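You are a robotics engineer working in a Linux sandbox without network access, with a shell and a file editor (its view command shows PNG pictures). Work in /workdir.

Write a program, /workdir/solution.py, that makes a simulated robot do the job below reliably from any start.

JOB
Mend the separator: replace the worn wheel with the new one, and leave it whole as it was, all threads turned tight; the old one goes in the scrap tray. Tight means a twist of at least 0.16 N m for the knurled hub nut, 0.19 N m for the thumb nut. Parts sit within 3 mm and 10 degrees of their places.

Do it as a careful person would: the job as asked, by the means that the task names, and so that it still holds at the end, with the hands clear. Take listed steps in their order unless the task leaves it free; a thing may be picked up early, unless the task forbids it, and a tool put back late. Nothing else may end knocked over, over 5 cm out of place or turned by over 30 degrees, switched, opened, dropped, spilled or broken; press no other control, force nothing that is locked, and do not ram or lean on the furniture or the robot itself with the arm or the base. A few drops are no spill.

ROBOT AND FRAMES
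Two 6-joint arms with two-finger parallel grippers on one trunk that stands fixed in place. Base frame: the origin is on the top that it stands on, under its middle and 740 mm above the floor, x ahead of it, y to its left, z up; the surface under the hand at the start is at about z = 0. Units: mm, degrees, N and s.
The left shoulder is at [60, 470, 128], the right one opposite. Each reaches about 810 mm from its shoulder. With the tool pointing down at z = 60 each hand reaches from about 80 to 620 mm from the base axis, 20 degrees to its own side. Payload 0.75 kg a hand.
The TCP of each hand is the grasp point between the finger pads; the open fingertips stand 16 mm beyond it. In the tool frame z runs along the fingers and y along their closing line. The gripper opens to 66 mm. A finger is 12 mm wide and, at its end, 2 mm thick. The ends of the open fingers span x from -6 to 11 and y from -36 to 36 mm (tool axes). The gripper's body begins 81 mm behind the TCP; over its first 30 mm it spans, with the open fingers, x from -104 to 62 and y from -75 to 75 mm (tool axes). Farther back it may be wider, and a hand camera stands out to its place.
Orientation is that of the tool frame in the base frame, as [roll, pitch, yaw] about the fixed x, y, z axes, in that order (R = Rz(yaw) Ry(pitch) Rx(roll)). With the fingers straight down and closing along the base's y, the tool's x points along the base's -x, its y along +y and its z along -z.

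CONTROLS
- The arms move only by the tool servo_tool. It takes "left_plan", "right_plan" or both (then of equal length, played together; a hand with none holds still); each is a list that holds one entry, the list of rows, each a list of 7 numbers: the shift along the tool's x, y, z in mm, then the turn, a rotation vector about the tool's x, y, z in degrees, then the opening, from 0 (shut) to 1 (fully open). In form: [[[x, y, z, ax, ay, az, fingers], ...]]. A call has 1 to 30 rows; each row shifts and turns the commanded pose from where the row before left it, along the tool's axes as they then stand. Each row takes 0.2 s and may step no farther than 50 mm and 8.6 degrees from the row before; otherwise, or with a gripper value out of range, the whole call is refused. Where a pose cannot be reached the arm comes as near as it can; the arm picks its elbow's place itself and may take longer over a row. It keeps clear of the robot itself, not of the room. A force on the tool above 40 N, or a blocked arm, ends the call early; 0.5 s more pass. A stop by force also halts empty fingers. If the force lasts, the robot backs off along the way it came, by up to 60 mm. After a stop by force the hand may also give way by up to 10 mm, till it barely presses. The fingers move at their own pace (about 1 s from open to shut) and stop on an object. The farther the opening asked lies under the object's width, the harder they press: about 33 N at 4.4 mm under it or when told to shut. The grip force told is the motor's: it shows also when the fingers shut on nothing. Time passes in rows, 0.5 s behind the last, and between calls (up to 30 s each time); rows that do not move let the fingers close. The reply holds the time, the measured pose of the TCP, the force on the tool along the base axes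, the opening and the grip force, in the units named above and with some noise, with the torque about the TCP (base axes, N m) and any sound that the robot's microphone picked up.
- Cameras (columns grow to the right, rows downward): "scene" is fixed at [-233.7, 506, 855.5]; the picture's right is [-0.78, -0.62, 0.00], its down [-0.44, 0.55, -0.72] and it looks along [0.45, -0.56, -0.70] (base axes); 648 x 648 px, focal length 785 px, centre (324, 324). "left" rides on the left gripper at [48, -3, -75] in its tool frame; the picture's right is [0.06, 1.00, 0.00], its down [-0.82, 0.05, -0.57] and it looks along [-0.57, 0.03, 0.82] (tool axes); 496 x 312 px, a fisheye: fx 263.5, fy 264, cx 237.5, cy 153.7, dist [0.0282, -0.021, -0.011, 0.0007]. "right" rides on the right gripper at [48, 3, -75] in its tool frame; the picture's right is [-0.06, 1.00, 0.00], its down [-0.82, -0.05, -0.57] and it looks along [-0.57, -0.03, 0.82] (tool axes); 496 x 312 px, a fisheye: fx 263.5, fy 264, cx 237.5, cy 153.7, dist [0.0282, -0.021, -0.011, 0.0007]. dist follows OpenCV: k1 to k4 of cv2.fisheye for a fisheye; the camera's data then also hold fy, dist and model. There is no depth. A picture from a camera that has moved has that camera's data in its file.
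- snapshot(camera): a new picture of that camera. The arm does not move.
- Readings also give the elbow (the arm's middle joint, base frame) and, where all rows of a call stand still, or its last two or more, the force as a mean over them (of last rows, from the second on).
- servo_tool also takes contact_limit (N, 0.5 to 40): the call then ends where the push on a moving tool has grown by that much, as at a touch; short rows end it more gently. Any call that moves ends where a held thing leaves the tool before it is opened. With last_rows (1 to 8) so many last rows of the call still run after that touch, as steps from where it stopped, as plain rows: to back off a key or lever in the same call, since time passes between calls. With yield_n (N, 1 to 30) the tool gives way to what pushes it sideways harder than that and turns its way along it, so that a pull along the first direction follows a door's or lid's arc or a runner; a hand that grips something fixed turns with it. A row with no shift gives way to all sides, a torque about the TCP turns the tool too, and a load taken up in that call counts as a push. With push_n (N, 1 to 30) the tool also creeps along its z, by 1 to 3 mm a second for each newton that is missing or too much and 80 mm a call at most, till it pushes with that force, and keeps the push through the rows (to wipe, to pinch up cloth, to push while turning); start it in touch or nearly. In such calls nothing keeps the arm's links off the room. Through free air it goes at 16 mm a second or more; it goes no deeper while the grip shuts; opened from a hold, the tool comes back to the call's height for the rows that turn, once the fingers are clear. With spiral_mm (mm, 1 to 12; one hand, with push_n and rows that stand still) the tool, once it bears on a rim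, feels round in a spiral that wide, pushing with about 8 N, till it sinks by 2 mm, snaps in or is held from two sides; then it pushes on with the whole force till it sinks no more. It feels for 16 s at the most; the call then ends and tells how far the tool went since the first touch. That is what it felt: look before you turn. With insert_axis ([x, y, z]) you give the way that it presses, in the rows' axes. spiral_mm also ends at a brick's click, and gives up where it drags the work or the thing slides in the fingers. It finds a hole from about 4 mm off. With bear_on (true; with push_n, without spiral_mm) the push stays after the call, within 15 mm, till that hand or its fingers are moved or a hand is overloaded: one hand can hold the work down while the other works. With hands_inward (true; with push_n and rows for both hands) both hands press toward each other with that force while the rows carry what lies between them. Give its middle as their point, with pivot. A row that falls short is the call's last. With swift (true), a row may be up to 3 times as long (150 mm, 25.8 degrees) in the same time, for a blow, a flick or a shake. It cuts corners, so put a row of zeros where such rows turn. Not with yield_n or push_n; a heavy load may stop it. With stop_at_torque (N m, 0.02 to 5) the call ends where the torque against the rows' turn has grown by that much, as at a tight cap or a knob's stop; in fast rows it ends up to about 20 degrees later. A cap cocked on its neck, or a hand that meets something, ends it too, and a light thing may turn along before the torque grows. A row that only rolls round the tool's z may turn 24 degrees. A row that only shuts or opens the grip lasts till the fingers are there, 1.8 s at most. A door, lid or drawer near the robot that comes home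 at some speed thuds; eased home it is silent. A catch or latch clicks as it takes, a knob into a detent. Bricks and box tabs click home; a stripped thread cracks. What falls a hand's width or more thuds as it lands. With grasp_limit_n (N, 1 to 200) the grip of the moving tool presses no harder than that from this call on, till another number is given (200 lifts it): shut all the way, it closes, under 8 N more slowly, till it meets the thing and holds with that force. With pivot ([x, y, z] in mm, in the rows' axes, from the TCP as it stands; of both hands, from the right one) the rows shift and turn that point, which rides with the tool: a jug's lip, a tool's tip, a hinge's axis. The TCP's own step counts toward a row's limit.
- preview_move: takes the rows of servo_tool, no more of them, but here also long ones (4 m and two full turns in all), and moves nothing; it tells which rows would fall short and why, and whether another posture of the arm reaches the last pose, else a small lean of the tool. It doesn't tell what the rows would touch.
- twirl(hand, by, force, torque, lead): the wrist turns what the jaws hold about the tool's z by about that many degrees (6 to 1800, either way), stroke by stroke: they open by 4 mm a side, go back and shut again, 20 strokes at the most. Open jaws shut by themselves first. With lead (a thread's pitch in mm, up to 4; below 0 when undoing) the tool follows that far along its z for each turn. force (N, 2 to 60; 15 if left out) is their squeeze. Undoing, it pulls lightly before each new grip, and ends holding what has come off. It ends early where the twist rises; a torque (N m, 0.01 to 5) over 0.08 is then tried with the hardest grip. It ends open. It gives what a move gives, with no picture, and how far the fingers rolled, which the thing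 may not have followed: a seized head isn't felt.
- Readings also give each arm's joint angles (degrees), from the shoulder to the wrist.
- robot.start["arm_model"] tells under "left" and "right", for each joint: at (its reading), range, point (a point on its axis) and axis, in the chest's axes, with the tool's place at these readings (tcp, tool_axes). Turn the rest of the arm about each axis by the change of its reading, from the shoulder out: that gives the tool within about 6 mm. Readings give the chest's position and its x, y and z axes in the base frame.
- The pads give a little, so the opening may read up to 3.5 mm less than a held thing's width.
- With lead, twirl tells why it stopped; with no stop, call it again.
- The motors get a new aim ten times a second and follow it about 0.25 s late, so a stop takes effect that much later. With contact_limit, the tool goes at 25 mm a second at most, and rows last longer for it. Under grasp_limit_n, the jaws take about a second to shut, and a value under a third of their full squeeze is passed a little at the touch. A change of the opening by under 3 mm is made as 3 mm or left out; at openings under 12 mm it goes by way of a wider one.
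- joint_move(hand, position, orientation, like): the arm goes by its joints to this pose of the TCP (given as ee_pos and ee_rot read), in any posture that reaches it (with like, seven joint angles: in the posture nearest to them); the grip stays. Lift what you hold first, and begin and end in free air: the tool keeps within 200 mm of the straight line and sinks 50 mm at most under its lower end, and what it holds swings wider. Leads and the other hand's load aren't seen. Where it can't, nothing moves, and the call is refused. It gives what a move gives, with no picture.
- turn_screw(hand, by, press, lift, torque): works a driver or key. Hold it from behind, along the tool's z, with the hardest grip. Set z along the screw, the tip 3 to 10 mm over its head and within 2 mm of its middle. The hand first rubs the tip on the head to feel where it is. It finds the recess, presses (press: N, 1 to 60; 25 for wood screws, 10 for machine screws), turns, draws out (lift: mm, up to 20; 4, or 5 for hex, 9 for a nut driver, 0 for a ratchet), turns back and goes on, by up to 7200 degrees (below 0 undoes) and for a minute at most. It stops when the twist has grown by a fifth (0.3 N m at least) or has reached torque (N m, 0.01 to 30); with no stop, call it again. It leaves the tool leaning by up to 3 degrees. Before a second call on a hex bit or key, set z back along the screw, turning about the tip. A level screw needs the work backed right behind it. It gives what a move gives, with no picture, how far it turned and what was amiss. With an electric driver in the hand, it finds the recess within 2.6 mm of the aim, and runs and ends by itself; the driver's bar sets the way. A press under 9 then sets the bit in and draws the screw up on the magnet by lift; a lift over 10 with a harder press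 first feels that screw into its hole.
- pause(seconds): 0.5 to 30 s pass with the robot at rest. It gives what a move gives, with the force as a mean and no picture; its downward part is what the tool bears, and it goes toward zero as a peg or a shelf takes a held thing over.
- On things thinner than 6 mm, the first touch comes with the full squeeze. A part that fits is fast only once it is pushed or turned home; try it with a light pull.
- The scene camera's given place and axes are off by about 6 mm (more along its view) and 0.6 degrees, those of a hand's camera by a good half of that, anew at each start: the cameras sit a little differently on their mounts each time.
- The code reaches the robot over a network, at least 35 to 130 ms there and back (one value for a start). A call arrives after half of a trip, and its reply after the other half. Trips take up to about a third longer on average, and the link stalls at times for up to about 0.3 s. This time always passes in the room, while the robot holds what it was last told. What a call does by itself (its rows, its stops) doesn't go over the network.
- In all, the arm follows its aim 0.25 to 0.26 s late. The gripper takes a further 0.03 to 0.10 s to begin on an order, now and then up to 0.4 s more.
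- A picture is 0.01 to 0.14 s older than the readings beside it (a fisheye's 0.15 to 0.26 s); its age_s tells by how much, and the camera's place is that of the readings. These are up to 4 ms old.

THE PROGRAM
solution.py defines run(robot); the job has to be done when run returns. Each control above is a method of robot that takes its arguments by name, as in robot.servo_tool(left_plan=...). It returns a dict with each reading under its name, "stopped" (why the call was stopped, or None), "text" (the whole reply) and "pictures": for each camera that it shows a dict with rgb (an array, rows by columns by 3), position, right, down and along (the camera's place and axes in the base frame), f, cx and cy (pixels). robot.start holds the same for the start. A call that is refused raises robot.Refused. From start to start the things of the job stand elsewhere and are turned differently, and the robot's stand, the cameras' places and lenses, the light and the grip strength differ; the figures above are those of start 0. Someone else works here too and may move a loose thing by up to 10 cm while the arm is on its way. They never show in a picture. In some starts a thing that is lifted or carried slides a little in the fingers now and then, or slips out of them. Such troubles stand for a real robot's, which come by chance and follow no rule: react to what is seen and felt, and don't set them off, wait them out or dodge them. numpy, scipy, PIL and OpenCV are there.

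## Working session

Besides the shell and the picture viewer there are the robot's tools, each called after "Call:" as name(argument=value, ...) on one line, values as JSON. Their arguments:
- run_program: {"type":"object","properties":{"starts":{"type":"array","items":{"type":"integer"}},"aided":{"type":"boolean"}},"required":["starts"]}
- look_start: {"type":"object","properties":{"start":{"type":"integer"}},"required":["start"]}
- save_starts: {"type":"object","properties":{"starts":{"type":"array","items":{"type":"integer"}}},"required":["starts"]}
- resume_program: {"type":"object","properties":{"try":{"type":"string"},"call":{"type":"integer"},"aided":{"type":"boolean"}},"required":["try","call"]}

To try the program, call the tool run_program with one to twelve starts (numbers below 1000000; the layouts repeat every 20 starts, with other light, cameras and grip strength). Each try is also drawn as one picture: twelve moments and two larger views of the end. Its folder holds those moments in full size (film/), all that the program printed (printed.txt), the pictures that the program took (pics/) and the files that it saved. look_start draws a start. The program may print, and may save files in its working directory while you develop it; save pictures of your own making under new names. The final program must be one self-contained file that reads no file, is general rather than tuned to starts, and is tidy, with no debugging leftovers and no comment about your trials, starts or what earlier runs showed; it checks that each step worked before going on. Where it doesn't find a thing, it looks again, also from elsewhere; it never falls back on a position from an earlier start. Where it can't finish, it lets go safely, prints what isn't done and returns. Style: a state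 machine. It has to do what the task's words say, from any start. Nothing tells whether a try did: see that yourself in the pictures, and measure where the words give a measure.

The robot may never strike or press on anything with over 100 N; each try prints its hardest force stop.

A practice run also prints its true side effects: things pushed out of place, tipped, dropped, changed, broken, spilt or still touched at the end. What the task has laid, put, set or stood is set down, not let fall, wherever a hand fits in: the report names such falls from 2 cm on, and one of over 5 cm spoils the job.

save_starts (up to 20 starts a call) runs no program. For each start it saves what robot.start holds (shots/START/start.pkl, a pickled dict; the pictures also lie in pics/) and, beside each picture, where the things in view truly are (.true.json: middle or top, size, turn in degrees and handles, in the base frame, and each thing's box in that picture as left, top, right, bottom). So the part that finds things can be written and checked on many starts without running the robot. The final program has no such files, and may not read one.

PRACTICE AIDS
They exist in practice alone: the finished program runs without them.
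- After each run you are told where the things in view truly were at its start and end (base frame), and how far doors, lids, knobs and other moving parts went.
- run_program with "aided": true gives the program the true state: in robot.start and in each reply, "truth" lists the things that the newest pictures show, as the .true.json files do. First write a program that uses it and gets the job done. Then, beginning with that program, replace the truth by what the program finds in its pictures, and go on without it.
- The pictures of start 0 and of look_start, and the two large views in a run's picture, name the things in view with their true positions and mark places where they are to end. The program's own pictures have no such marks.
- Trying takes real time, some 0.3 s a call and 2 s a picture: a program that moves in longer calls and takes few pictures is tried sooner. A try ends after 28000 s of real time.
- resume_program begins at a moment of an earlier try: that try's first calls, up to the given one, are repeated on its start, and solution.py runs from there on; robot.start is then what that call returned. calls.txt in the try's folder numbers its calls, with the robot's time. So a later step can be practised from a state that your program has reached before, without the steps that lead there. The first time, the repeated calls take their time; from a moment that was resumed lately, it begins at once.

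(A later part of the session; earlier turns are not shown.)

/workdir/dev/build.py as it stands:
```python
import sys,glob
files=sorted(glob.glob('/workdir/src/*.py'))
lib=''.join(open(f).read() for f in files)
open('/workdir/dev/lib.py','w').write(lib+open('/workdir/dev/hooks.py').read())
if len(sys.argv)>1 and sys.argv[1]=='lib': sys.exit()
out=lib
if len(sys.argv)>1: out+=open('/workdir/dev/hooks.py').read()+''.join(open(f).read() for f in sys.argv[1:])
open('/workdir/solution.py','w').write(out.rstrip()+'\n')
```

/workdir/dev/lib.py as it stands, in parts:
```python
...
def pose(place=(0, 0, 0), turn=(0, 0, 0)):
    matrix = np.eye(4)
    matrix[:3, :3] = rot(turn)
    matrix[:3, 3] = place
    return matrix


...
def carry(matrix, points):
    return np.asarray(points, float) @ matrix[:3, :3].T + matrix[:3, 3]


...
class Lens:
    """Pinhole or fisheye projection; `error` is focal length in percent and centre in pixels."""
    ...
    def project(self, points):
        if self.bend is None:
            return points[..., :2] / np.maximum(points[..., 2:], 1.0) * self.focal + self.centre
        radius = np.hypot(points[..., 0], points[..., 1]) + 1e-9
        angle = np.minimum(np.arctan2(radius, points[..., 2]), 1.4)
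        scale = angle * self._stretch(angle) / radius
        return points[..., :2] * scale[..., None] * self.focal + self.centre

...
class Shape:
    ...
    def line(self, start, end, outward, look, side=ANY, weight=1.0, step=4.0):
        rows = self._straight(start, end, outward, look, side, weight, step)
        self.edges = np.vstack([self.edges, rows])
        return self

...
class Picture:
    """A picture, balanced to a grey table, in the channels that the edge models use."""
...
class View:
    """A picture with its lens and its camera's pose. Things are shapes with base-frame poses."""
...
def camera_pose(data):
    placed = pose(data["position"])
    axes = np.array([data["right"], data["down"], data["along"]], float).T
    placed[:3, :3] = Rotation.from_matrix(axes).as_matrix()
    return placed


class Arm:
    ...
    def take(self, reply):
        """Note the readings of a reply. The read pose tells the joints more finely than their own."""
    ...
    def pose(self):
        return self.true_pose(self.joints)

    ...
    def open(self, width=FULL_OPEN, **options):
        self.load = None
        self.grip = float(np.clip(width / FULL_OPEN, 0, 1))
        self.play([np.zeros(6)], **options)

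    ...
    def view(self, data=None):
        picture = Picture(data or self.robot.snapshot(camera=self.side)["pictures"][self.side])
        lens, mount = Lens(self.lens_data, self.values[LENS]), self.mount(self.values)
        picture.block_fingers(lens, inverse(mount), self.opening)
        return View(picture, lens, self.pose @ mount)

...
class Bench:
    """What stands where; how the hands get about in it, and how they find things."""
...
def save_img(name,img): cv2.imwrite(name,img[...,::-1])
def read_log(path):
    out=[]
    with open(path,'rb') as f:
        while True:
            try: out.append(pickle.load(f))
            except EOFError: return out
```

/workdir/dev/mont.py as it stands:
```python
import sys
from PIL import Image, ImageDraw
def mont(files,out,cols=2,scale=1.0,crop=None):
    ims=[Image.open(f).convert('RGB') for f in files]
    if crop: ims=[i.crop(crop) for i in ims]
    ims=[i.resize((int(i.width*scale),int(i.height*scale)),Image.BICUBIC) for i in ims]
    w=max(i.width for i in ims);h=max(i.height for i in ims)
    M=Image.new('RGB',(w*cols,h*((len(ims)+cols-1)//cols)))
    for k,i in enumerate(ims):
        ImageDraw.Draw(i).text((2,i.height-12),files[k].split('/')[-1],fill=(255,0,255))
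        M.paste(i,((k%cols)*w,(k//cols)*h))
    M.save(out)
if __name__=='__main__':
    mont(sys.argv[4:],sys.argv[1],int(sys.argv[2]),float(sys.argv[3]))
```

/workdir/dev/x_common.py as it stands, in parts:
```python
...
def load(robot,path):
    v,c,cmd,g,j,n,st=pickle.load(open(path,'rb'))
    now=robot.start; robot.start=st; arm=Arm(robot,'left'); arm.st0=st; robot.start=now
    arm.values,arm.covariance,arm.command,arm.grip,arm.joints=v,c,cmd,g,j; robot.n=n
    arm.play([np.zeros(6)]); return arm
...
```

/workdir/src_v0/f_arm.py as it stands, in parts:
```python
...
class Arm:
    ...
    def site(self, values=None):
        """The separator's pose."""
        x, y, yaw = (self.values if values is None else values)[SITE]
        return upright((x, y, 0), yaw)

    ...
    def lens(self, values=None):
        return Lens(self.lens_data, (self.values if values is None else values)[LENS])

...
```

```bash
cd /workdir && grep -v "hardest press" runs/010_start15/printed.txt | awk '/== unscrew \[hub/,/== find \[hub/' | cut -c1-200 | head -50; echo;  grep -v "hardest press" runs/010_start4/printed.txt | awk '/== unscrew \[hub/,/== lift_off \[spacer/' | cut -c1-200 | head -50; python3 - <<'E'
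import sys; sys.path.insert(0,'dev')
from lib import *
L=read_log(f'runs/010_start15/log.pkl')
for m in range(236,246):
    name,kw,r=L[m]
    print(m,name,{k:(np.round(v[0],1).tolist() if 'plan' in k else v) for k,v in kw.items()})
    print('   ',r['text'][:900].replace('\n',' | '))
E
```

```text
== unscrew [hub nut] call 188 t 397
   lower [191] tcp [236.8,72.5,99.6] w -164 op 41.1 F [0.6,0.3,1.2] Mz 0.02 err [-0.9,1.1,-4.4,0.7,0.5,0.1]
   shut [196] tcp [238.2,71.3,103.7] w -164 op 28.6 F [0.3,-0.8,-0.7] Mz 0.07 sq 33.2
   roll 328 [197] tcp [238.1,71.1,104.5] w 163 op 28.2 F [-0.2,0.,0.3] Mz -0.04
   shut [202] tcp [238.3,70.6,106.] w -163 op 28.2 F [-0.9,3.,-0.6] Mz 0.00 sq 32.7
   roll 328 [203] tcp [238.1,70.6,106.9] w 165 op 28.2 F [-2.3,5.3,4.3] Mz -0.04
   shut [207] tcp [237.3,72.3,104.9] w -163 op 28.6 F [1.6,-2.3,0.5] Mz -0.05 sq 32.7
   roll 328 [208] tcp [237.9,72.5,106.2] w 164 op 28.2 F [-0.5,-0.4,1.6] Mz -0.05
   shut [212] tcp [238.6,70.4,107.7] w -163 op 28.2 F [-0.7,2.4,0.7] Mz -0.01 sq 33.1
   roll 328 [213] tcp [238.2,70.6,108.7] w 164 op 28.2 F [-0.7,1.8,2.1] Mz -0.07
   shut [217] tcp [237.1,72.6,108.] w -163 op 28.6 F [1.1,-2.6,2.1] Mz -0.01 sq 33.2
   roll 328 [218] tcp [238.1,72.8,109.1] w 164 op 28.6 F [-0.5,-1.3,3.5] Mz -0.07
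   shut [223] tcp [237.2,72.2,109.9] w -163 op 28.9 F [-0.5,-0.7,4.4] Mz -0.08 sq 32.7
   roll 328 [224] tcp [237.9,72.6,110.9] w 165 op 28.9 F [-1.1,-0.7,1.9] Mz 0.00
   nudge [0.,0.,4.5] [225] tcp [237.9,72.6,111.] w 165 op 28.9 F [1.3,-3.6,-6.1] Mz -0.08
   nudge [0.,0.,2.] [226] tcp [237.9,72.6,111.1] w 165 op 28.9 F [1.6,-3.7,-7.8] Mz -0.02
   nudge [0.,0.,2.] [227] tcp [237.8,72.6,111.1] w 165 op 28.9 F [2.3,-5.1,-9.4] Mz 0.00
   nudge [0.,0.,2.] [228] tcp [237.9,72.6,111.2] w 165 op 28.9 F [2.,-5.6,-12.7] Mz -0.03
   nudge [0.,0.,-10.5] [229] tcp [237.9,72.5,111.] w 165 op 28.9 F [0.5,-0.4,5.8] Mz -0.09
   shut [236] tcp [236.9,72.6,110.8] w -163 op 28.9 F [-1.5,1.3,0.7] Mz 0.04 sq 33.5
   roll 328 [237] tcp [238.2,73.,111.6] w 165 op 28.9 F [-0.4,1.4,0.2] Mz 0.00
   nudge [0.,0.,4.5] [238] tcp [237.8,73.6,113.] w 165 op 28.9 F [-0.8,1.4,-1.9] Mz -0.01
   nudge [0.,0.,2.] [239] tcp [237.7,74.,113.8] w 165 op 28.9 F [-0.9,1.4,-1.2] Mz -0.02
   nudge [0.,0.,2.] [240] tcp [237.4,74.7,114.5] w 165 op 28.9 F [-0.4,1.6,-1.] Mz -0.01
== draw_off [hub nut] call 240 t 489
== park [hub nut] call 241 t 490
   [242 servo_tool] stopped in row 5 (left hand): the held thing left the tool; the commanded pose is now the measured one
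park: the hub nut has slipped out of the fingers
== recover [hub nut] call 243 t 494
== find [hub nut] call 245 t 497

== unscrew [hub nut] call 161 t 312
   lower [164] tcp [323.4,60.8,101.6] w -164 op 41.4 F [0.5,-0.5,0.6] Mz 0.03 err [-0.1,-0.7,-2.4,0.1,0.1,-0.2]
   shut [169] tcp [324.5,61.,105.2] w -164 op 28.2 F [1.8,-2.8,-0.1] Mz -0.01 sq 33.1
   roll 328 [170] tcp [324.1,60.7,106.] w 163 op 28.2 F [1.1,-2.5,0.] Mz -0.04
   shut [177] tcp [323.,62.,104.1] w -163 op 28.5 F [1.3,-2.2,-0.2] Mz 0.01 sq 33.2
   roll 328 [178] tcp [323.7,62.5,105.] w 164 op 28.5 F [0.3,-0.9,2.6] Mz -0.10
   shut [183] tcp [324.,61.3,106.1] w -163 op 28.8 F [2.3,-2.4,-0.2] Mz -0.06 sq 32.9
   roll 328 [184] tcp [324.1,61.3,107.2] w 165 op 28.8 F [1.7,-1.4,3.7] Mz -0.06
   shut [187] tcp [323.3,62.,106.7] w -164 op 28.8 F [1.6,-0.6,0.6] Mz -0.01 sq 32.9
   roll 328 [188] tcp [323.9,62.2,107.7] w 164 op 28.8 F [-0.4,1.9,3.7] Mz -0.05
   shut [193] tcp [324.9,60.7,108.7] w -163 op 28.8 F [-2.9,3.,1.2] Mz -0.01 sq 33.3
   roll 328 [194] tcp [324.5,60.5,109.4] w 164 op 28.8 F [-2.7,4.7,4.6] Mz -0.04
   shut [199] tcp [323.3,61.9,109.7] w -163 op 29.1 F [1.8,-2.7,0.1] Mz -0.02 sq 32.8
   roll 328 [200] tcp [323.8,62.4,110.5] w 164 op 29.1 F [1.5,-0.9,-0.3] Mz -0.04
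   nudge [0.,0.,4.5] [201] tcp [323.7,62.4,110.5] w 165 op 29.1 F [3.,-2.5,-6.2] Mz -0.04
   nudge [0.,0.,2.] [202] tcp [323.7,62.4,110.6] w 165 op 29.1 F [3.9,-4.3,-11.4] Mz -0.02
   nudge [0.,0.,-6.5] [203] tcp [323.7,62.4,110.5] w 165 op 29.1 F [1.6,-1.2,0.] Mz -0.06
   shut [210] tcp [323.7,61.4,109.1] w -163 op 29.1 F [0.9,-0.1,0.6] Mz -0.05 sq 33.2
   roll 328 [211] tcp [324.6,60.9,111.6] w 165 op 29.1 F [0.2,-0.4,-1.1] Mz 0.00
   nudge [0.,0.,4.5] [212] tcp [324.8,61.2,114.4] w 165 op 29.1 F [-0.6,1.,-2.2] Mz -0.01
== draw_off [hub nut] call 212 t 406
== park [hub nut] call 213 t 407
   grip [4.1,3.2] off [2.3,0.,16.9] at [222.6,217.7,27.,-107.4] T[230.,217.]z26y-62t1 sup 0.97 d[-1.7,0.1,4.1,0.1,3.2,-0.1]
   lower [216] tcp [222.1,221.1,17.4] w 57 op 29.1 F [1.,0.3,0.4] Mz 0.02 load [220.4,221.,0.5] STOP err [-3.2,-0.1,9.5,-0.2,1.,0.5]
   sight left hub nut -> [221.3,220.8,-0.7,-107.] T[228.,221.]z0y-62t0 sup 0.89 d[-0.1,-0.2,-0.7,-0.,0.1,-0.]
== lift_off [spacer collar] call 219 t 418
236 servo_tool {'left_plan': [[0.0, 0.0, 0.0, 0.0, 0.0, 0.0, 0.0], [0.0, 0.0, 0.0, 0.0, 0.0, 0.0, 0.0]], 'grasp_limit_n': 200}
    t: 482.9 | left_ee_pos: [221.9, 63.6, 114.7] | left_ee_rot: [174.3, 1.6, -47.2] | left_wrist_force: [-1.5, 1.3, 0.7] | left_mean force: [-0.88, 0.38, 0.37] | left_moment: [0.07, -0.05, 0.04] | left_opening: 28.9 | left_finger_force: 33.5 | left_joint angles: [65.6, 17.6, 0.0, 88.4, 6.2, 73.7, -163.2] | left_elbow: [121.0, 336.1, 396.1] | right_ee_pos: [304.7, -436.2, 269.8] | right_ee_rot: [179.2, 0.1, -179.8] | right_wrist_force: [-0.7, 0.8, 0.4] | right_mean force: [-0.07, -0.08, -0.02] | right_moment: [-0.01, 0.04, -0.02] | right_opening: 66.0 | right_finger_force: 0.1 | right_joint angles: [7.2, -20.8, 0.0, 103.2, 0.8, 97.5, 7.1] | right_elbow: [9.0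, -476.1, 430.0] | left joints allow a turn about the tool's z of: [10.0, -330.0] | chest position: [0.0, 0.0, 127.9] | chest axes: [[1.0, 0.0, 0.0], [0.0, 1.0, 0.0], [0.0, 0.0, 1.0]] | stops so far: 1
237 servo_tool {'left_plan': [[0.0, 0.0, 0.0, 0.0, 0.0, -23.4, 0.0], [0.0, 0.0, 0.0, 0.0, 0.0, -23.4, 0.0], [0.0, 0.0, 0.0, 0.0, 0.0, -23.4, 0.0], [0.0, 0.0, 0.0, 0.0, 0.0, -23.4, 0.0], [0.0, 0.0, 0.0, 0.0, 0.0, -23.4, 0.0], [0.0, 0.0, 0.0, 0.0, 0.0, -23.4, 0.0], [0.0, 0.0, 0.0, 0.0, 0.0, -23.4, 0.0], [0.0, 0.0, 0.0, 0.0, 0.0, -23.4, 0.0], [0.0, 0.0, 0.0, 0.0, 0.0, -23.4, 0.0], [0.0, 0.0, 0.0, 0.0, 0.0, -23.4, 0.0], [0.0, 0.0, 0.0, 0.0, 0.0, -23.4, 0.0], [0.0, 0.0, 0.0, 0.0, 0.0, -23.4, 0.0], [0.0, 0.0, 0.0, 0.0, 0.0, -23.4, 0.0], [0.0, 0.0, 0.0, 0.0, 0.0, -23.4, 0.0]]}
    t: 486.2 | left_ee_pos: [223.2, 63.9, 115.6] | left_ee_rot: [174.0, -1.8, -79.4] | left_wrist_force: [-0.4, 1.4, 0.2] | left_moment: [-0.05, 0.0, 0.0] | left_opening: 28.9 | left_finger_force: 32.8 | left_joint angles: [65.3, 17.6, 0.0, 88.1, 6.5, 74.0, 164.0] | left_elbow: [122.0, 336.2, 396.0] | right_ee_pos: [304.7, -436.2, 269.8] | right_ee_rot: [179.2, 0.1, -179.8] | right_wrist_force: [-0.3, 0.5, 0.7] | right_moment: [0.01, 0.0, 0.03] | right_opening: 66.0 | right_finger_force: 0.0 | right_joint angles: [7.2, -20.8, 0.0, 103.2, 0.8, 97.5, 7.1] | right_elbow: [9.0, -476.1, 430.0] | left joints allow a turn about the tool's z of: [340.0, -10.0] | chest position: [0.0, 0.0, 127.9] | chest axes: [[1.0, 0.0, 0.0], [0.0, 1.0, 0.0], [0.0, 0.0, 1.0]] | stops so far: 1
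238 servo_tool {'left_plan': [[0.1, 0.2, -2.2, 0.0, -0.0, -0.0, 0.0], [0.1, 0.2, -2.2, 0.0, -0.0, -0.0, 0.0]]}
    t: 487.2 | left_ee_pos: [222.7, 64.5, 117.0] | left_ee_rot: [174.0, -1.4, -79.1] | left_wrist_force: [-0.8, 1.4, -1.9] | left_moment: [-0.05, -0.01, -0.01] | left_opening: 28.9 | left_finger_force: 33.2 | left_joint angles: [65.3, 17.6, 0.0, 87.9, 6.4, 74.6, 164.4] | left_elbow: [122.0, 336.2, 396.0] | right_ee_pos: [304.7, -436.2, 269.8] | right_ee_rot: [179.2, 0.1, -179.8] | right_wrist_force: [0.1, 0.0, -0.2] | right_moment: [0.03, 0.01, -0.01] | right_opening: 66.0 | right_finger_force: 0.1 | right_joint angles: [7.2, -20.8, 0.0, 103.2, 0.8, 97.5, 7.1] | right_elbow: [9.0, -476.1, 430.0] | left joints allow a turn about the tool's z of: [340.0, -10.0] | chest position: [0.0, 0.0, 127.9] | chest axes: [[1.0, 0.0, 0.0], [0.0, 1.0, 0.0], [0.0, 0.0, 1.0]] | stops so far: 1
239 servo_tool {'left_plan': [[0.1, 0.2, -2.0, 0.0, -0.0, -0.0, 0.0]]}
    t: 487.9 | left_ee_pos: [222.6, 64.9, 117.8] | left_ee_rot: [174.0, -1.2, -79.1] | left_wrist_force: [-0.9, 1.4, -1.2] | left_moment: [-0.04, -0.02, -0.02] | left_opening: 28.9 | left_finger_force: 33.2 | left_joint angles: [65.3, 17.6, 0.0, 87.7, 6.4, 74.9, 164.4] | left_elbow: [122.0, 336.2, 396.0] | right_ee_pos: [304.7, -436.2, 269.8] | right_ee_rot: [179.2, 0.1, -179.8] | right_wrist_force: [0.6, 0.3, 0.1] | right_moment: [0.01, -0.04, 0.0] | right_opening: 66.0 | right_finger_force: 0.2 | right_joint angles: [7.2, -20.8, 0.0, 103.2, 0.8, 97.5, 7.1] | right_elbow: [9.0, -476.1, 430.0] | left joints allow a turn about the tool's z of: [340.0, -10.0] | chest position: [0.0, 0.0, 127.9] | chest axes: [[1.0, 0.0, 0.0], [0.0, 1.0, 0.0], [0.0, 0.0, 1.0]] | stops so far: 1
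240 servo_tool {'left_plan': [[0.1, 0.2, -2.0, 0.0, -0.0, -0.0, 0.0]]}
    t: 488.7 | left_ee_pos: [222.3, 65.6, 118.5] | left_ee_rot: [173.9, -1.0, -79.1] | left_wrist_force: [-0.4, 1.6, -1.0] | left_moment: [-0.02, 0.01, -0.01] | left_opening: 28.9 | left_finger_force: 32.8 | left_joint angles: [65.3, 17.6, 0.0, 87.6, 6.3, 75.3, 164.5] | left_elbow: [122.0, 336.2, 396.0] | right_ee_pos: [304.7, -436.2, 269.8] | right_ee_rot: [179.2, 0.1, -179.8] | right_wrist_force: [-0.3, -0.4, -0.6] | right_moment: [0.01, 0.0, 0.0] | right_opening: 66.0 | right_finger_force: 0.0 | right_joint angles: [7.2, -20.8, 0.0, 103.2, 0.8, 97.5, 7.1] | right_elbow: [9.0, -476.1, 430.0] | left joints allow a turn about the tool's z of: [340.0, -10.0] | chest position: [0.0, 0.0, 127.9] | chest axes: [[1.0, 0.0, 0.0], [0.0, 1.0, 0.0], [0.0, 0.0, 1.0]] | stops so far: 1
241 servo_tool {'left_plan': [[0.6, 0.8, -3.2, 0.2, 0.2, 0.0, 0.0], [0.6, 0.8, -3.2, 0.2, 0.2, 0.0, 0.0], [0.6, 0.7, -3.2, 0.2, 0.2, 0.0, 0.0]], 'contact_limit': 18}
    t: 489.9 | left_ee_pos: [221.7, 63.9, 123.3] | left_ee_rot: [174.5, -1.1, -78.8] | left_wrist_force: [-0.8, 0.3, -1.2] | left_moment: [0.0, 0.04, -0.03] | left_opening: 28.9 | left_finger_force: 33.3 | left_joint angles: [65.7, 17.4, 0.0, 86.9, 5.8, 75.9, 165.4] | left_elbow: [119.8, 336.1, 395.9] | right_ee_pos: [304.7, -436.2, 269.8] | right_ee_rot: [179.2, 0.1, -179.8] | right_wrist_force: [0.8, 0.4, 0.8] | right_moment: [-0.01, 0.05, 0.01] | right_opening: 66.0 | right_finger_force: 0.0 | right_joint angles: [7.2, -20.8, 0.0, 103.2, 0.8, 97.5, 7.1] | right_elbow: [9.0, -476.1, 430.0] | left joints allow a turn about the tool's z of: [340.0, -10.0] | chest position: [0.0, 0.0, 127.9] | chest axes: [[1.0, 0.0, 0.0], [0.0, 1.0, 0.0], [0.0, 0.0, 1.0]] | stops so far: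 1
242 servo_tool {'left_plan': [[-2.0, 1.3, -11.7, -0.4, -0.4, -0.2, 0.0], [-0.7, 3.0, 0.3, -0.0, -0.0, 8.3, 0.0], [-0.2, 3.1, 0.3, -0.0, -0.0, 8.3, 0.0], [0.2, 3.1, 0.3, -0.0, -0.0, 8.3, 0.0], [0.7, 3.0, 0.3, -0.0, -0.0, 8.3, 0.0], [1.1, 2.9, 0.3, -0.0, -0.0, 8.3, 0.0], [1.5, 2.7, 0.3, -0.0, -0.0, 8.3, 0.0], [1.9, 2.5, 0.3, -0.0, -0.0, 8.3, 0.0], [2.2, 2.2, 0.3, -0.0, -0.0, 8.3, 0.0], [2.5, 1.8, 0.3, -0.0, -0.0, 8.3, 0.0], [2.7, 1.4, 0.3, -0.0, 0.0, 8.3, 0.0], [2.9, 1.0, 0.3, -0.0, 0.0, 8.3, 0.0], [3.0, 0.6, 0.3, -0.0, 0.0, 8.3, 0.0], [1.5, 0.1, 0.1, -0.0, 0.0, 4.2, 0.0], [1.5, -0.0, 0.1, -0.0, 0.0, 4.2, 0.0], [1.5, -0.1, 0.1, -0.0, 0.0, 4.2, 0.0], [1.5, -0.3, 0.1, -0.0, 0.0, 4.2, 0.0], [1.5, -0.4, 0.1, -0.0, 0.0, 4.2, 0.0], [1.5, -0.5, 0.1, -0.0, 0.0, 4.2, 0.0], [1.4, -0.6, 0.1, -0.0, 0.0, 4.2, 0.0], [1.4, -0.7, 0.1, -0.0, 0.0, 4.2, 0.0], [1.3, -0.8, 0.1, -0.0, 0.0, 4.2, 0.0], [1.3, -0.9, 0.1, -0.0, 0.0, 4.2, 0.0], [1.2, -1.0, 0.1, -0.0, 0.0, 4.2, 0.0], [1.1, -1.0, 0.1, -0.0, 0.0, 4.2, 0.0], [1.1, -1.1, 0.1, -0.0, 0.0, 4.2, 0.0], [1.0, -1.2, 0.1, -0.0, 0.0, 4.2, 0.0], [0.9, -1.3, 0.1, -0.0, 0.0, 4.2, 0.0], [0.8, -1.3, 0.1, -0.0, 0.0, 4.2, 0.0], [0.7, -1.4, 0.1, 0.0, 0.0, 4.2, 0.0]]}
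    t: 493.1 | left_ee_pos: [213.0, 62.6, 139.4] | left_ee_rot: [175.7, -4.2, -106.5] | left_wrist_force: [0.9, -0.9, -0.1] | left_moment: [0.03, 0.01, 0.0] | left_opening: 0.0 | left_finger_force: 20.4 | left_joint angles: [66.7, 15.9, 0.0, 86.0, 6.1, 77.6, 138.7] | left_elbow: [114.9, 341.9, 400.0] | right_ee_pos: [304.7, -436.2, 269.8] | right_ee_rot: [179.2, 0.1, -179.8] | right_wrist_force: [-0.4, -0.2, -0.1] | right_moment: [0.03, 0.03, -0.03] | right_opening: 66.0 | right_finger_force: 0.1 | right_joint angles: [7.2, -20.8, 0.0, 103.2, 0.8, 97.5, 7.1] | right_elbow: [9.0, -476.1, 430.0] | left joints allow a turn about the tool's z of: [310.0, -30.0] | chest position: [0.0, 0.0, 127.9] | chest axes: [[1.0, 0.0, 0.0], [0.0, 1.0, 0.0], [0.0, 0.0, 1.0]] | stops so far: 1 | stopped in row 5 (left hand): the held thing left the tool; the commanded pose is now the measured one
243 pause {'seconds': 0.5}
    t: 494.2 | left_ee_pos: [213.0, 62.6, 139.3] | left_ee_rot: [175.7, -4.2, -106.5] | left_wrist_force: [0.0, -1.6, 1.4] | left_mean force: [0.67, -1.24, 0.44] | left_moment: [0.03, -0.01, 0.03] | left_opening: 0.0 | left_finger_force: 21.0 | left_joint angles: [66.7, 15.9, 0.0, 86.0, 6.1, 77.6, 138.7] | left_elbow: [114.9, 341.9, 400.0] | right_ee_pos: [304.7, -436.2, 269.8] | right_ee_rot: [179.2, 0.1, -179.8] | right_wrist_force: [-0.5, 0.1, -0.2] | right_mean force: [0.21, -0.32, -0.16] | right_moment: [0.02, 0.0, -0.01] | right_opening: 66.0 | right_finger_force: 0.0 | right_joint angles: [7.2, -20.8, 0.0, 103.2, 0.8, 97.5, 7.1] | right_elbow: [9.0, -476.1, 430.0] | chest position: [0.0, 0.0, 127.9] | chest axes: [[1.0, 0.0, 0.0], [0.0, 1.0, 0.0], [0.0, 0.0, 1.0]] | stops so far: 1
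244 servo_tool {'left_plan': [[0.0, 0.0, 0.0, 0.0, 0.0, 0.0, 0.2]], 'grasp_limit_n': 200}
    t: 495.1 | left_ee_pos: [212.9, 63.9, 139.4] | left_ee_rot: [175.6, -3.8, -106.5] | left_wrist_force: [-1.0, 1.5, -0.5] | left_mean force: [-0.19, 0.66, 0.08] | left_moment: [-0.01, -0.01, 0.0] | left_opening: 11.9 | left_finger_force: 0.2 | left_joint angles: [66.7, 15.9, 0.0, 86.0, 6.0, 78.0, 138.7] | left_elbow: [114.9, 341.9, 400.0] | right_ee_pos: [304.7, -436.2, 269.8] | right_ee_rot: [179.2, 0.1, -179.8] | right_wrist_force: [0.2, 0.5, -0.1] | right_mean force: [0.39, 0.07, -0.06] | right_moment: [0.03, 0.0, 0.03] | right_opening: 66.0 | right_finger_force: 0.2 | right_joint angles: [7.2, -20.8, 0.0, 103.2, 0.8, 97.5, 7.1] | right_elbow: [9.0, -476.1, 430.0] | left joints allow a turn about the tool's z of: [310.0, -30.0] | chest position: [0.0, 0.0, 127.9] | chest axes: [[1.0, 0.0, 0.0], [0.0, 1.0, 0.0], [0.0, 0.0, 1.0]] | stops so far: 1
245 servo_tool {'left_plan': [[0.2, 0.5, -5.7, 0.1, 0.1, 0.1, 0.2], [0.2, 0.5, -5.7, 0.1, 0.1, 0.1, 0.2], [0.2, 0.5, -5.7, 0.1, 0.1, 0.1, 0.2], [0.2, 0.5, -5.7, 0.1, 0.1, 0.1, 0.2], [0.2, 0.5, -5.7, 0.1, 0.1, 0.1, 0.2], [0.2, 0.5, -5.7, 0.1, 0.1, 0.1, 0.2], [0.2, 0.5, -5.7, 0.1, 0.1, 0.1, 0.2], [0.2, 0.5, -5.7, 0.1, 0.1, 0.1, 0.2]]}
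    t: 497.3 | left_ee_pos: [212.0, 66.5, 175.4] | left_ee_rot: [175.3, -3.5, -107.1] | left_wrist_force: [0.1, 0.0, -0.8] | left_moment: [-0.05, 0.01, -0.01] | left_opening: 11.9 | left_finger_force: 0.1 | left_joint angles: [66.6, 14.6, 0.0, 80.9, 5.9, 84.8, 138.8] | left_elbow: [113.1, 347.1, 403.0] | right_ee_pos: [304.7, -436.2, 269.8] | right_ee_rot: [179.2, 0.1, -179.8] | right_wrist_force: [0.2, 0.2, 0.6] | right_moment: [-0.01, 0.0, -0.01] | right_opening: 66.0 | right_finger_force: 0.1 | right_joint angles: [7.2, -20.8, 0.0, 103.2, 0.8, 97.5, 7.1] | right_elbow: [9.0, -476.1, 430.0] | left joints allow a turn about the tool's z of: [310.0, -30.0] | chest position: [0.0, 0.0, 127.9] | chest axes: [[1.0, 0.0, 0.0], [0.0, 1.0, 0.0], [0.0, 0.0, 1.0]] | stops so far: 1
```

```bash
cd /workdir && ls runs/010_start0/seen | head -30; python3 dev/mont.py /tmp/m.png 2 0.7 runs/010_start0/seen/0{12,14,19}*.jpg runs/010_start0/seen/224*.jpg runs/010_start0/seen/249*.jpg runs/010_start0/seen/251*.jpg 2>&1 | tail -1
```

```text
015_sight.jpg
017_sight.jpg
019_sight.jpg
022_sight.jpg
085_grip.jpg
089_sight.jpg
138_grip.jpg
142_sight.jpg
154_grip.jpg
158_sight.jpg
224_grip.jpg
228_sight.jpg
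234_grip.jpg
238_sight.jpg
249_sight.jpg
251_grip.jpg
255_sight.jpg
268_sight.jpg
276_sight.jpg
282_sight.jpg
303_sight.jpg
311_sight.jpg
317_sight.jpg
338_sight.jpg
346_sight.jpg
352_sight.jpg
373_sight.jpg
381_sight.jpg
387_sight.jpg
408_sight.jpg
FileNotFoundError: [Errno 2] No such file or directory: 'runs/010_start0/seen/012*.jpg'
```

```bash
cd /workdir && python3 dev/mont.py /tmp/m.png 2 0.8 runs/010_start0/seen/224_grip.jpg runs/010_start4/seen/215_grip.jpg runs/010_start0/seen/019_sight.jpg runs/010_start0/seen/249_sight.jpg runs/010_start0/seen/251_grip.jpg runs/010_start0/seen/255_sight.jpg; python3 - <<'E'
import sys; sys.path.insert(0,'dev')
from lib import *
L=read_log(f'runs/010_start0/log.pkl')
for n,(name,kw,r) in enumerate(L[:260]):
    for t in r.get('truth') or []:
        if 'hub' in t['name'] and name=='snapshot': print(n,{k:v for k,v in t.items()})
E
```

```text
4 {'name': 'knurled hub nut', 'centre': [280.0, 60.0, 91.0], 'size': [30.0, 30.0, 16.0], 'yaw': -90.0, 'tilt': 0, 'foot_top_z': [83.0, 99.0]}
22 {'name': 'knurled hub nut', 'centre': [280.0, 60.0, 91.0], 'size': [30.0, 30.0, 16.0], 'yaw': -90.0, 'tilt': 0, 'foot_top_z': [83.0, 99.0]}
25 {'name': 'knurled hub nut', 'centre': [280.0, 60.0, 91.0], 'size': [30.0, 30.0, 16.0], 'yaw': -90.0, 'tilt': 0, 'foot_top_z': [83.0, 99.0]}
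27 {'name': 'knurled hub nut', 'centre': [280.0, 60.0, 91.0], 'size': [30.0, 30.0, 16.0], 'yaw': -90.0, 'tilt': 0, 'foot_top_z': [83.0, 99.0]}
29 {'name': 'knurled hub nut', 'centre': [280.0, 60.0, 91.0], 'size': [30.0, 30.0, 16.0], 'yaw': -90.0, 'tilt': 0, 'foot_top_z': [83.0, 99.0]}
31 {'name': 'knurled hub nut', 'centre': [280.0, 60.0, 91.0], 'size': [30.0, 30.0, 16.0], 'yaw': -90.0, 'tilt': 0, 'foot_top_z': [83.0, 99.0]}
33 {'name': 'knurled hub nut', 'centre': [280.0, 60.0, 91.0], 'size': [30.0, 30.0, 16.0], 'yaw': -90.0, 'tilt': 0, 'foot_top_z': [83.0, 99.0]}
85 {'name': 'knurled hub nut', 'centre': [280.0, 60.0, 91.0], 'size': [30.0, 30.0, 16.0], 'yaw': -90.0, 'tilt': 0, 'foot_top_z': [83.0, 99.0]}
89 {'name': 'knurled hub nut', 'centre': [280.0, 60.0, 91.0], 'size': [30.0, 30.0, 16.0], 'yaw': -90.0, 'tilt': 0, 'foot_top_z': [83.0, 99.0]}
138 {'name': 'knurled hub nut', 'centre': [280.0, 60.0, 91.0], 'size': [30.0, 30.0, 16.0], 'yaw': -90.0, 'tilt': 0, 'foot_top_z': [83.0, 99.0]}
142 {'name': 'knurled hub nut', 'centre': [280.0, 60.0, 91.0], 'size': [30.0, 30.0, 16.0], 'yaw': -90.0, 'tilt': 0, 'foot_top_z': [83.0, 99.0]}
154 {'name': 'knurled hub nut', 'centre': [280.0, 60.0, 91.0], 'size': [30.0, 30.0, 16.0], 'yaw': -90.0, 'tilt': 0, 'foot_top_z': [83.0, 99.0]}
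158 {'name': 'knurled hub nut', 'centre': [280.0, 60.0, 91.0], 'size': [30.0, 30.0, 16.0], 'yaw': -90.0, 'tilt': 0, 'foot_top_z': [83.0, 99.0]}
224 {'name': 'knurled hub nut', 'centre': [180.0, 297.0, 33.0], 'size': [30.0, 30.0, 16.0], 'yaw': -79.0, 'tilt': 1, 'foot_top_z': [25.0, 41.0]}
228 {'name': 'knurled hub nut', 'centre': [182.0, 299.0, 8.0], 'size': [30.0, 30.0, 16.0], 'yaw': -78.0, 'tilt': 0, 'foot_top_z': [0.0, 16.0]}
234 {'name': 'knurled hub nut', 'centre': [182.0, 299.0, 8.0], 'size': [30.0, 30.0, 16.0], 'yaw': -78.0, 'tilt': 0, 'foot_top_z': [0.0, 16.0]}
238 {'name': 'knurled hub nut', 'centre': [182.0, 299.0, 8.0], 'size': [30.0, 30.0, 16.0], 'yaw': -78.0, 'tilt': 0, 'foot_top_z': [0.0, 16.0]}
249 {'name': 'knurled hub nut', 'centre': [182.0, 299.0, 8.0], 'size': [30.0, 30.0, 16.0], 'yaw': -78.0, 'tilt': 0, 'foot_top_z': [0.0, 16.0]}
251 {'name': 'knurled hub nut', 'centre': [182.0, 299.0, 8.0], 'size': [30.0, 30.0, 16.0], 'yaw': -78.0, 'tilt': 0, 'foot_top_z': [0.0, 16.0]}
255 {'name': 'knurled hub nut', 'centre': [182.0, 299.0, 8.0], 'size': [30.0, 30.0, 16.0], 'yaw': -78.0, 'tilt': 0, 'foot_top_z': [0.0, 16.0]}
257 {'name': 'knurled hub nut', 'centre': [182.0, 299.0, 8.0], 'size': [30.0, 30.0, 16.0], 'yaw': -78.0, 'tilt': 0, 'foot_top_z': [0.0, 16.0]}
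259 {'name': 'knurled hub nut', 'centre': [182.0, 299.0, 8.0], 'size': [30.0, 30.0, 16.0], 'yaw': -78.0, 'tilt': 0, 'foot_top_z': [0.0, 16.0]}
```

View /tmp/m.png

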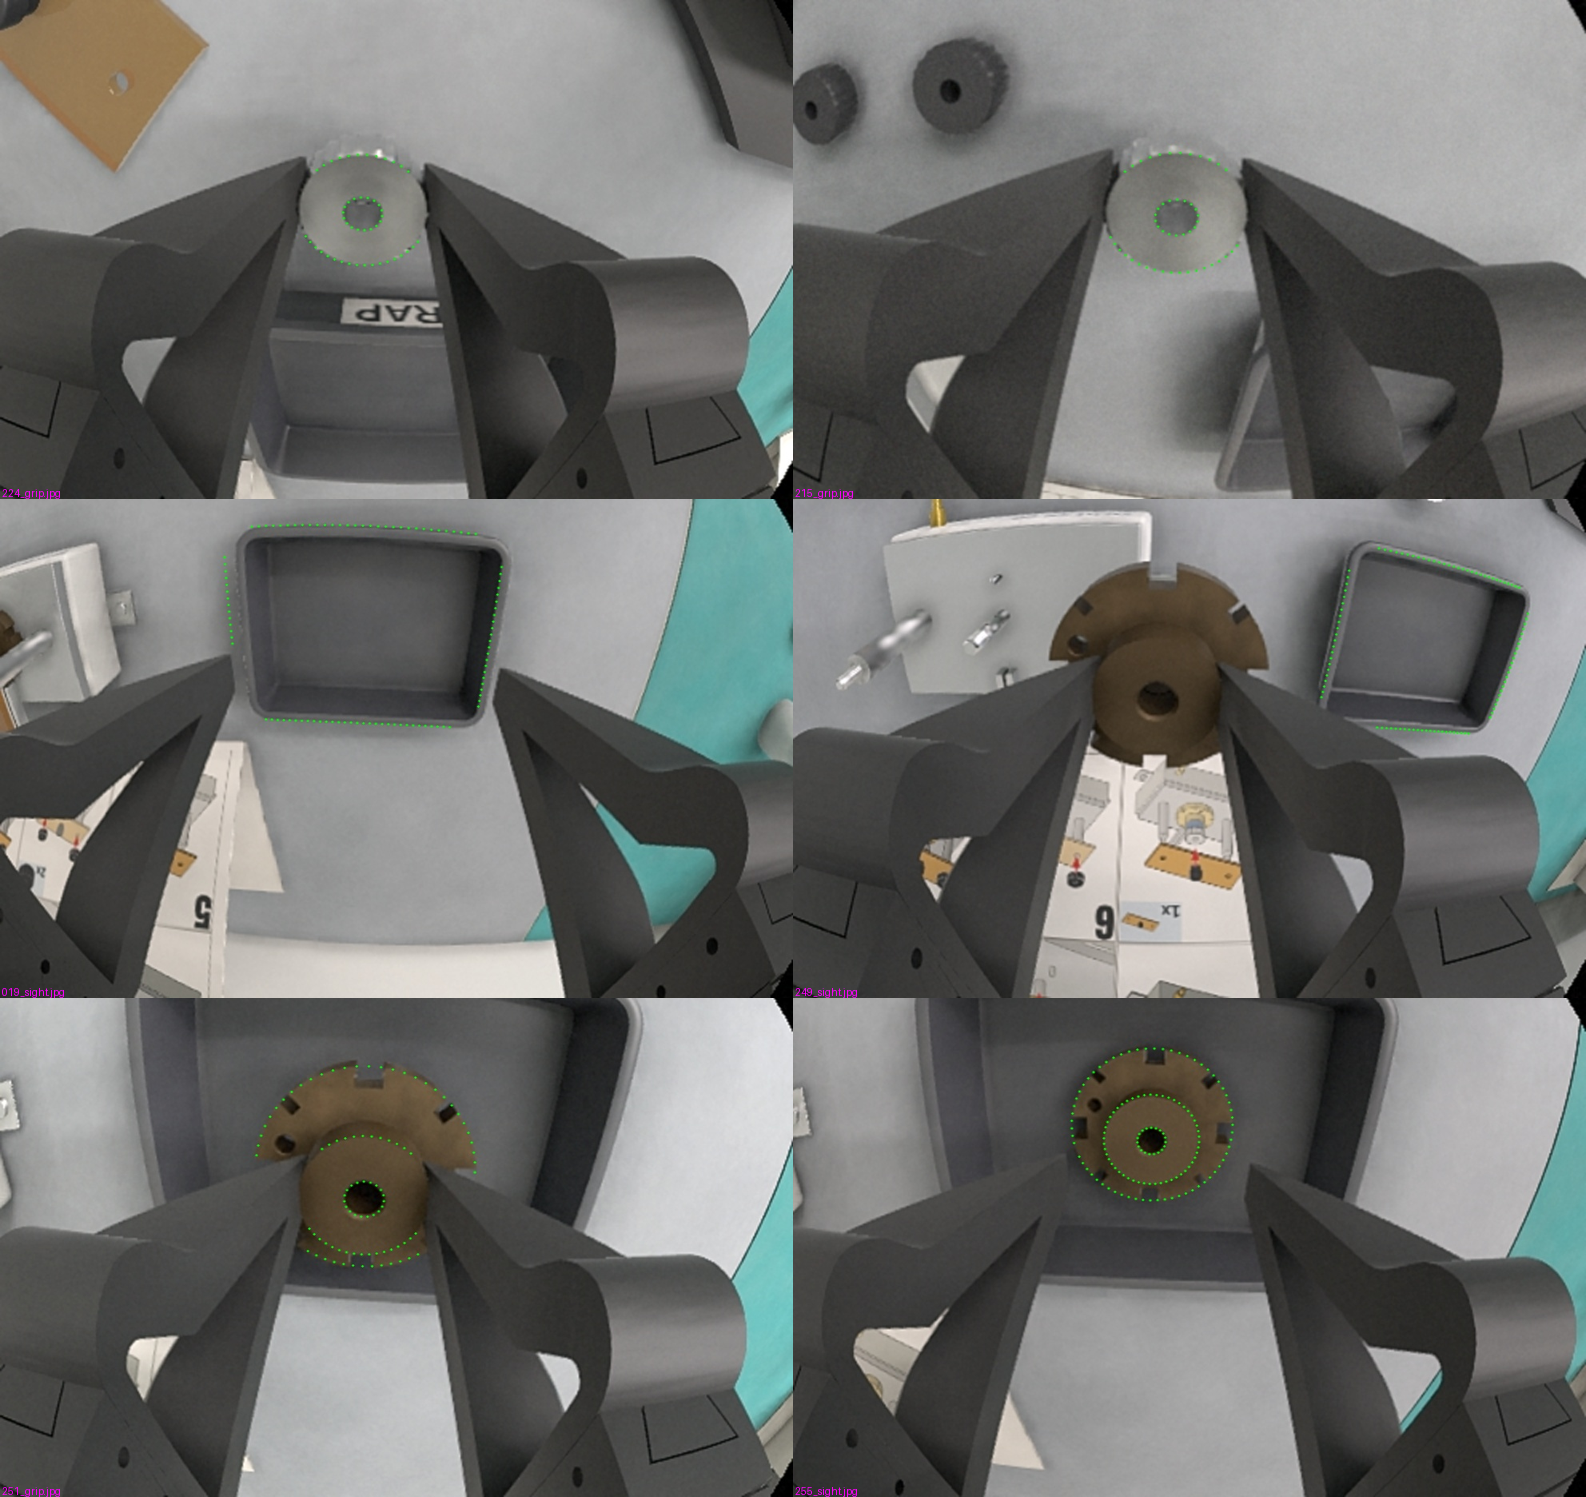

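```bash
cd /workdir
cat > dev/off.py <<'E'
import sys,glob,pickle; sys.path.insert(0,'/workdir/dev')
from lib import *
class Fake:
    Refused=Exception
    def __init__(s,start): s.start=start
_logs={}
def log(run):
    if run not in _logs:
        _logs.clear(); _logs[run]=read_log(f'/workdir/runs/{run}/log.pkl')
    return _logs[run]
def states(run):
    return sorted((int(f.split('/')[-1].split('_')[0]),f) for f in glob.glob(f'/workdir/runs/{run}/states/*.pkl'))
def bench_at(run,n,after=False):
    """Bench with the state saved last before call n (or first after), arms at the readings of call n."""
    L=log(run); b=Bench(Fake(pickle.load(open(f'/workdir/runs/{run}/start.pkl','rb'))))
    S=states(run); f=[f for k,f in S if k>=n][0] if after else [f for k,f in S if k<n][-1]
    s=pickle.load(open(f,'rb'))[1]; b.site=s['site']; names={p.name:p for p in (*b.parts,b.tray)}
    for p,v in zip((*b.parts,b.tray),s['parts']): p.where,p.pose,p.tight=v[:3]
    m=n
    while 'left_ee_pos' not in L[m][2]: m-=1
    for a in (b.left,b.right):
        a.__dict__.update(s['arms'][a.side]); a.load=names.get(a.load); a.take(dict(stopped=None,text='',**{k:v for k,v in L[m][2].items() if k not in('stopped','text')}))
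    return b
def view_at(run,n,after=False):
    b=bench_at(run,n,after); r=log(run)[n][2]; side=list(r['pictures'])[0]; d=r['pictures'][side]
    if side=='scene': return b,None,View(Picture(d),Lens(d),camera_pose(d))
    arm=getattr(b,side); return b,arm,arm.view(d)
def snaps(run): return [n for n,(name,kw,r) in enumerate(log(run)) if name=='snapshot']
def rectify(view,frame,half,z=0,res=6):
    """Picture of the plane at height z of a frame; x up, y left."""
    a=np.arange(half,-half,-1/res); X,Y=np.meshgrid(a,a,indexing='ij'); P=carry(view.to_camera@frame,np.stack([X,Y,0*X+z],-1))
    px=view.lens.project(P).astype(np.float32); img=cv2.remap(view.picture.rgb,px,None,cv2.INTER_CUBIC)
    return (255*np.clip(img/230,0,1)**.8).astype(np.uint8)
def tile(imgs,cols):
    h=max(i.shape[0] for i in imgs); w=max(i.shape[1] for i in imgs); rows=-(-len(imgs)//cols); out=np.zeros((h*rows,w*cols,3),np.uint8)
    for k,i in enumerate(imgs): out[k//cols*h:k//cols*h+i.shape[0],k%cols*w:k%cols*w+i.shape[1]]=i
    return out
E
python3 dev/build.py lib; cat > /tmp/t.py <<'E'
from off import *
imgs=[]
for run,ns in (('010_start0',(19,249,257)),('010_start4',(16,)),('010_start15',(57,))):
    print([t for t in log(run)[0][2]['truth'] if 'tray' in t['name']])
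    for n in ns:
        b,arm,v=view_at(run,n,True)
        F=b.site@pose((10,260,0))
        im=rectify(v,F,90,30,3.3); 
        for k in range(-80,81,10):
            c=int((90-k)*3.3); cv2.line(im,(c,290),(c,304),(255,0,0) if k%50 else (255,255,0),1); cv2.line(im,(290,c),(304,c),(255,0,0) if k%50 else (255,255,0),1)
        imgs.append(im)
save_img('/tmp/m.png',tile(imgs,3))
E
PYTHONPATH=dev python3 /tmp/t.py
```

```text
Traceback (most recent call last):
  File "/tmp/t.py", line 1, in <module>
    from off import *
  File "/workdir/dev/off.py", line 2, in <module>
    from lib import *
  File "/workdir/dev/lib.py", line 10, in <module>
    import cv2
ModuleNotFoundError: No module named 'cv2'
```

View /tmp/m.png

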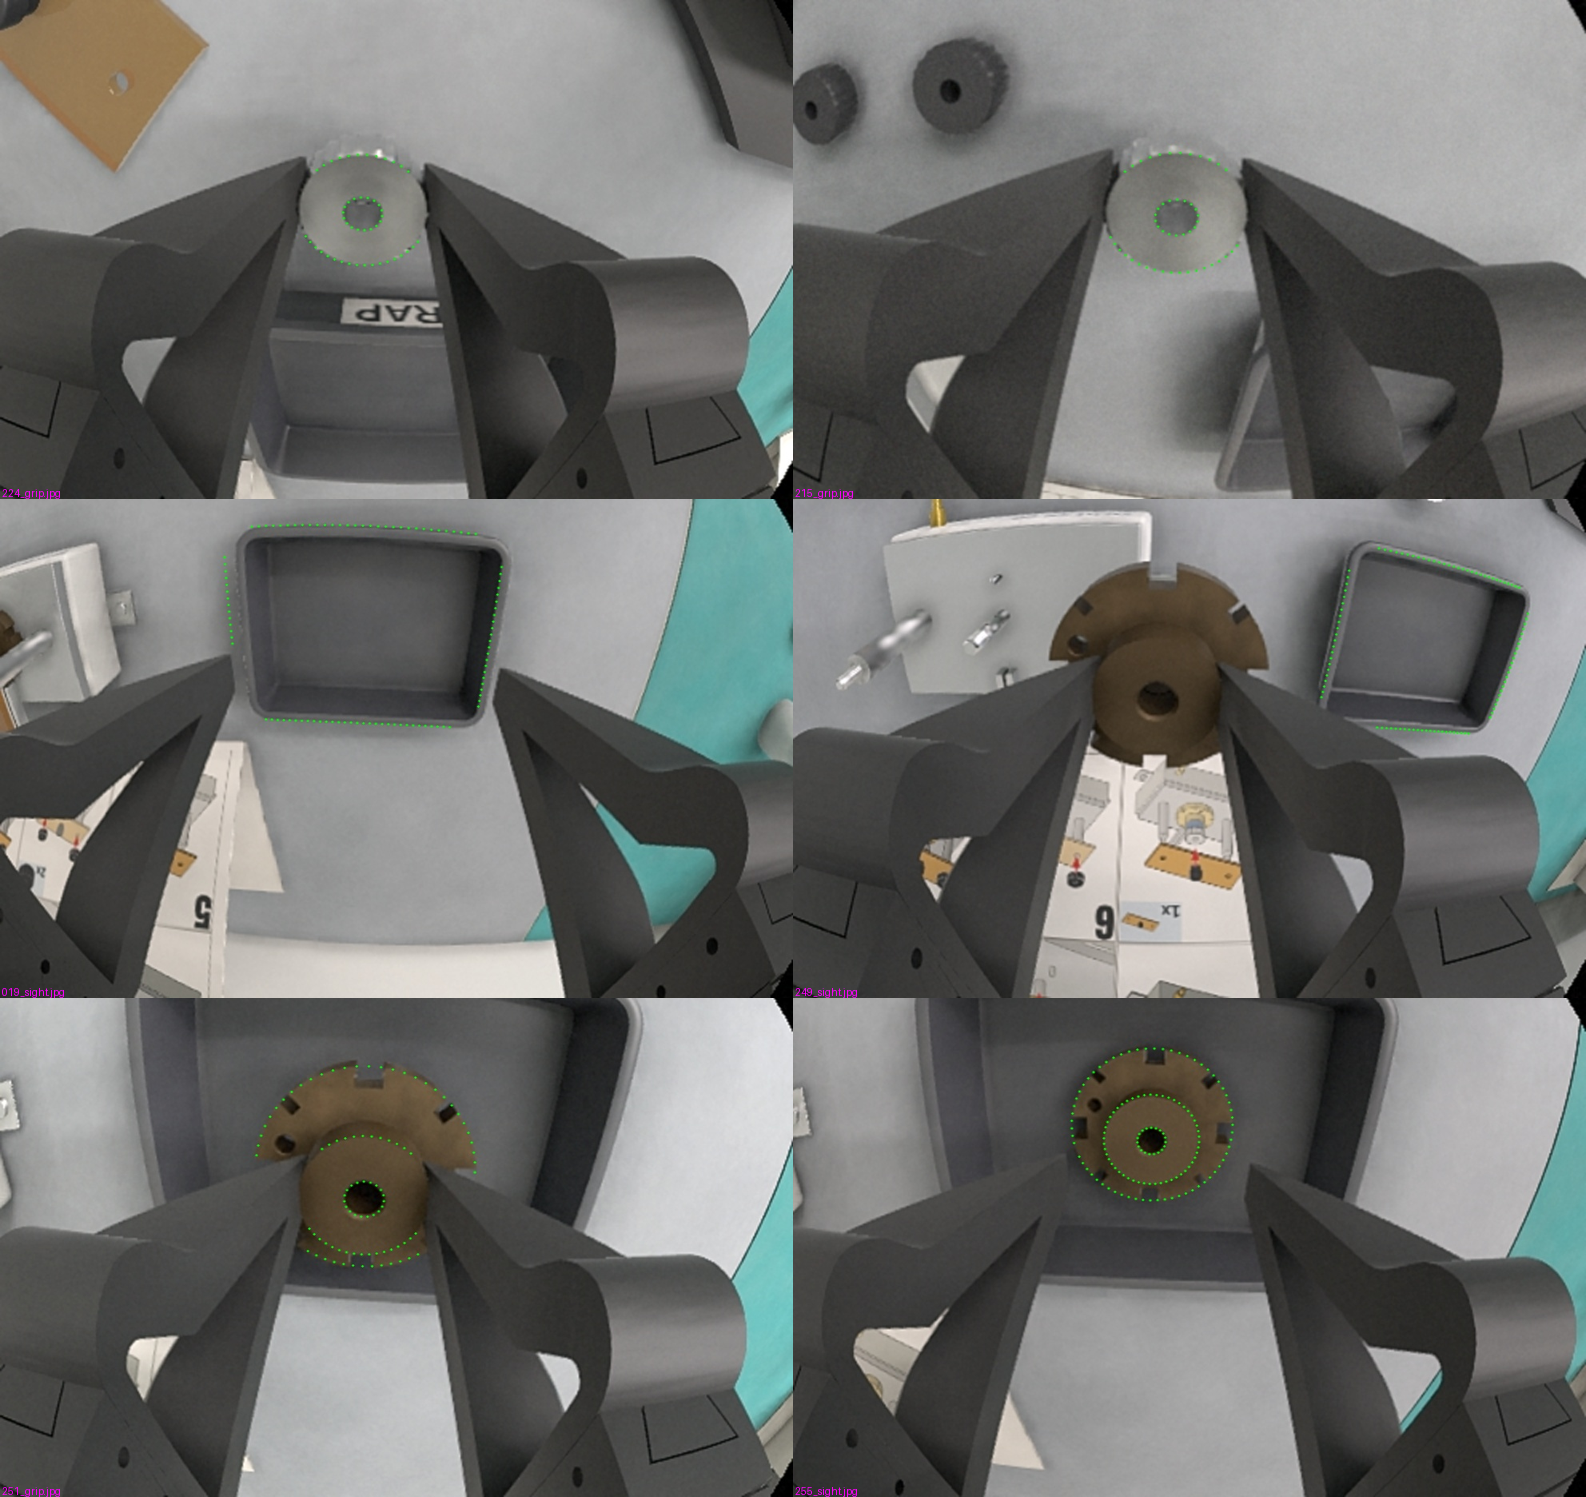

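```bash
cd /workdir && echo $PYTHONPATH; cat > dev/py <<'E'
#!/bin/bash
PYTHONPATH=/workdir/dev:$PYTHONPATH exec python3 "$@"
E
chmod +x dev/py; rm /tmp/m.png; dev/py /tmp/t.py
```

```text
[{'name': 'scrap tray', 'top': [290.0, 320.0, 3.0], 'size': [120.0, 90.0], 'yaw': -90.0}, {'name': 'scrap tray', 'centre': [290.0, 320.0, 15.0], 'size': [150.0, 120.0, 30.0], 'yaw': -90.0, 'tilt': 0, 'foot_top_z': [0.0, 30.0]}]
[{'name': 'scrap tray', 'top': [340.0, 320.0, 3.0], 'size': [120.0, 90.0], 'yaw': -90.0}, {'name': 'scrap tray', 'centre': [340.0, 320.0, 15.0], 'size': [150.0, 120.0, 30.0], 'yaw': -90.0, 'tilt': 0, 'foot_top_z': [0.0, 30.0]}]
[{'name': 'scrap tray', 'top': [240.0, 320.0, 3.0], 'size': [120.0, 90.0], 'yaw': -90.0}, {'name': 'scrap tray', 'centre': [240.0, 320.0, 15.0], 'size': [150.0, 120.0, 30.0], 'yaw': -90.0, 'tilt': 0, 'foot_top_z': [0.0, 30.0]}]
```

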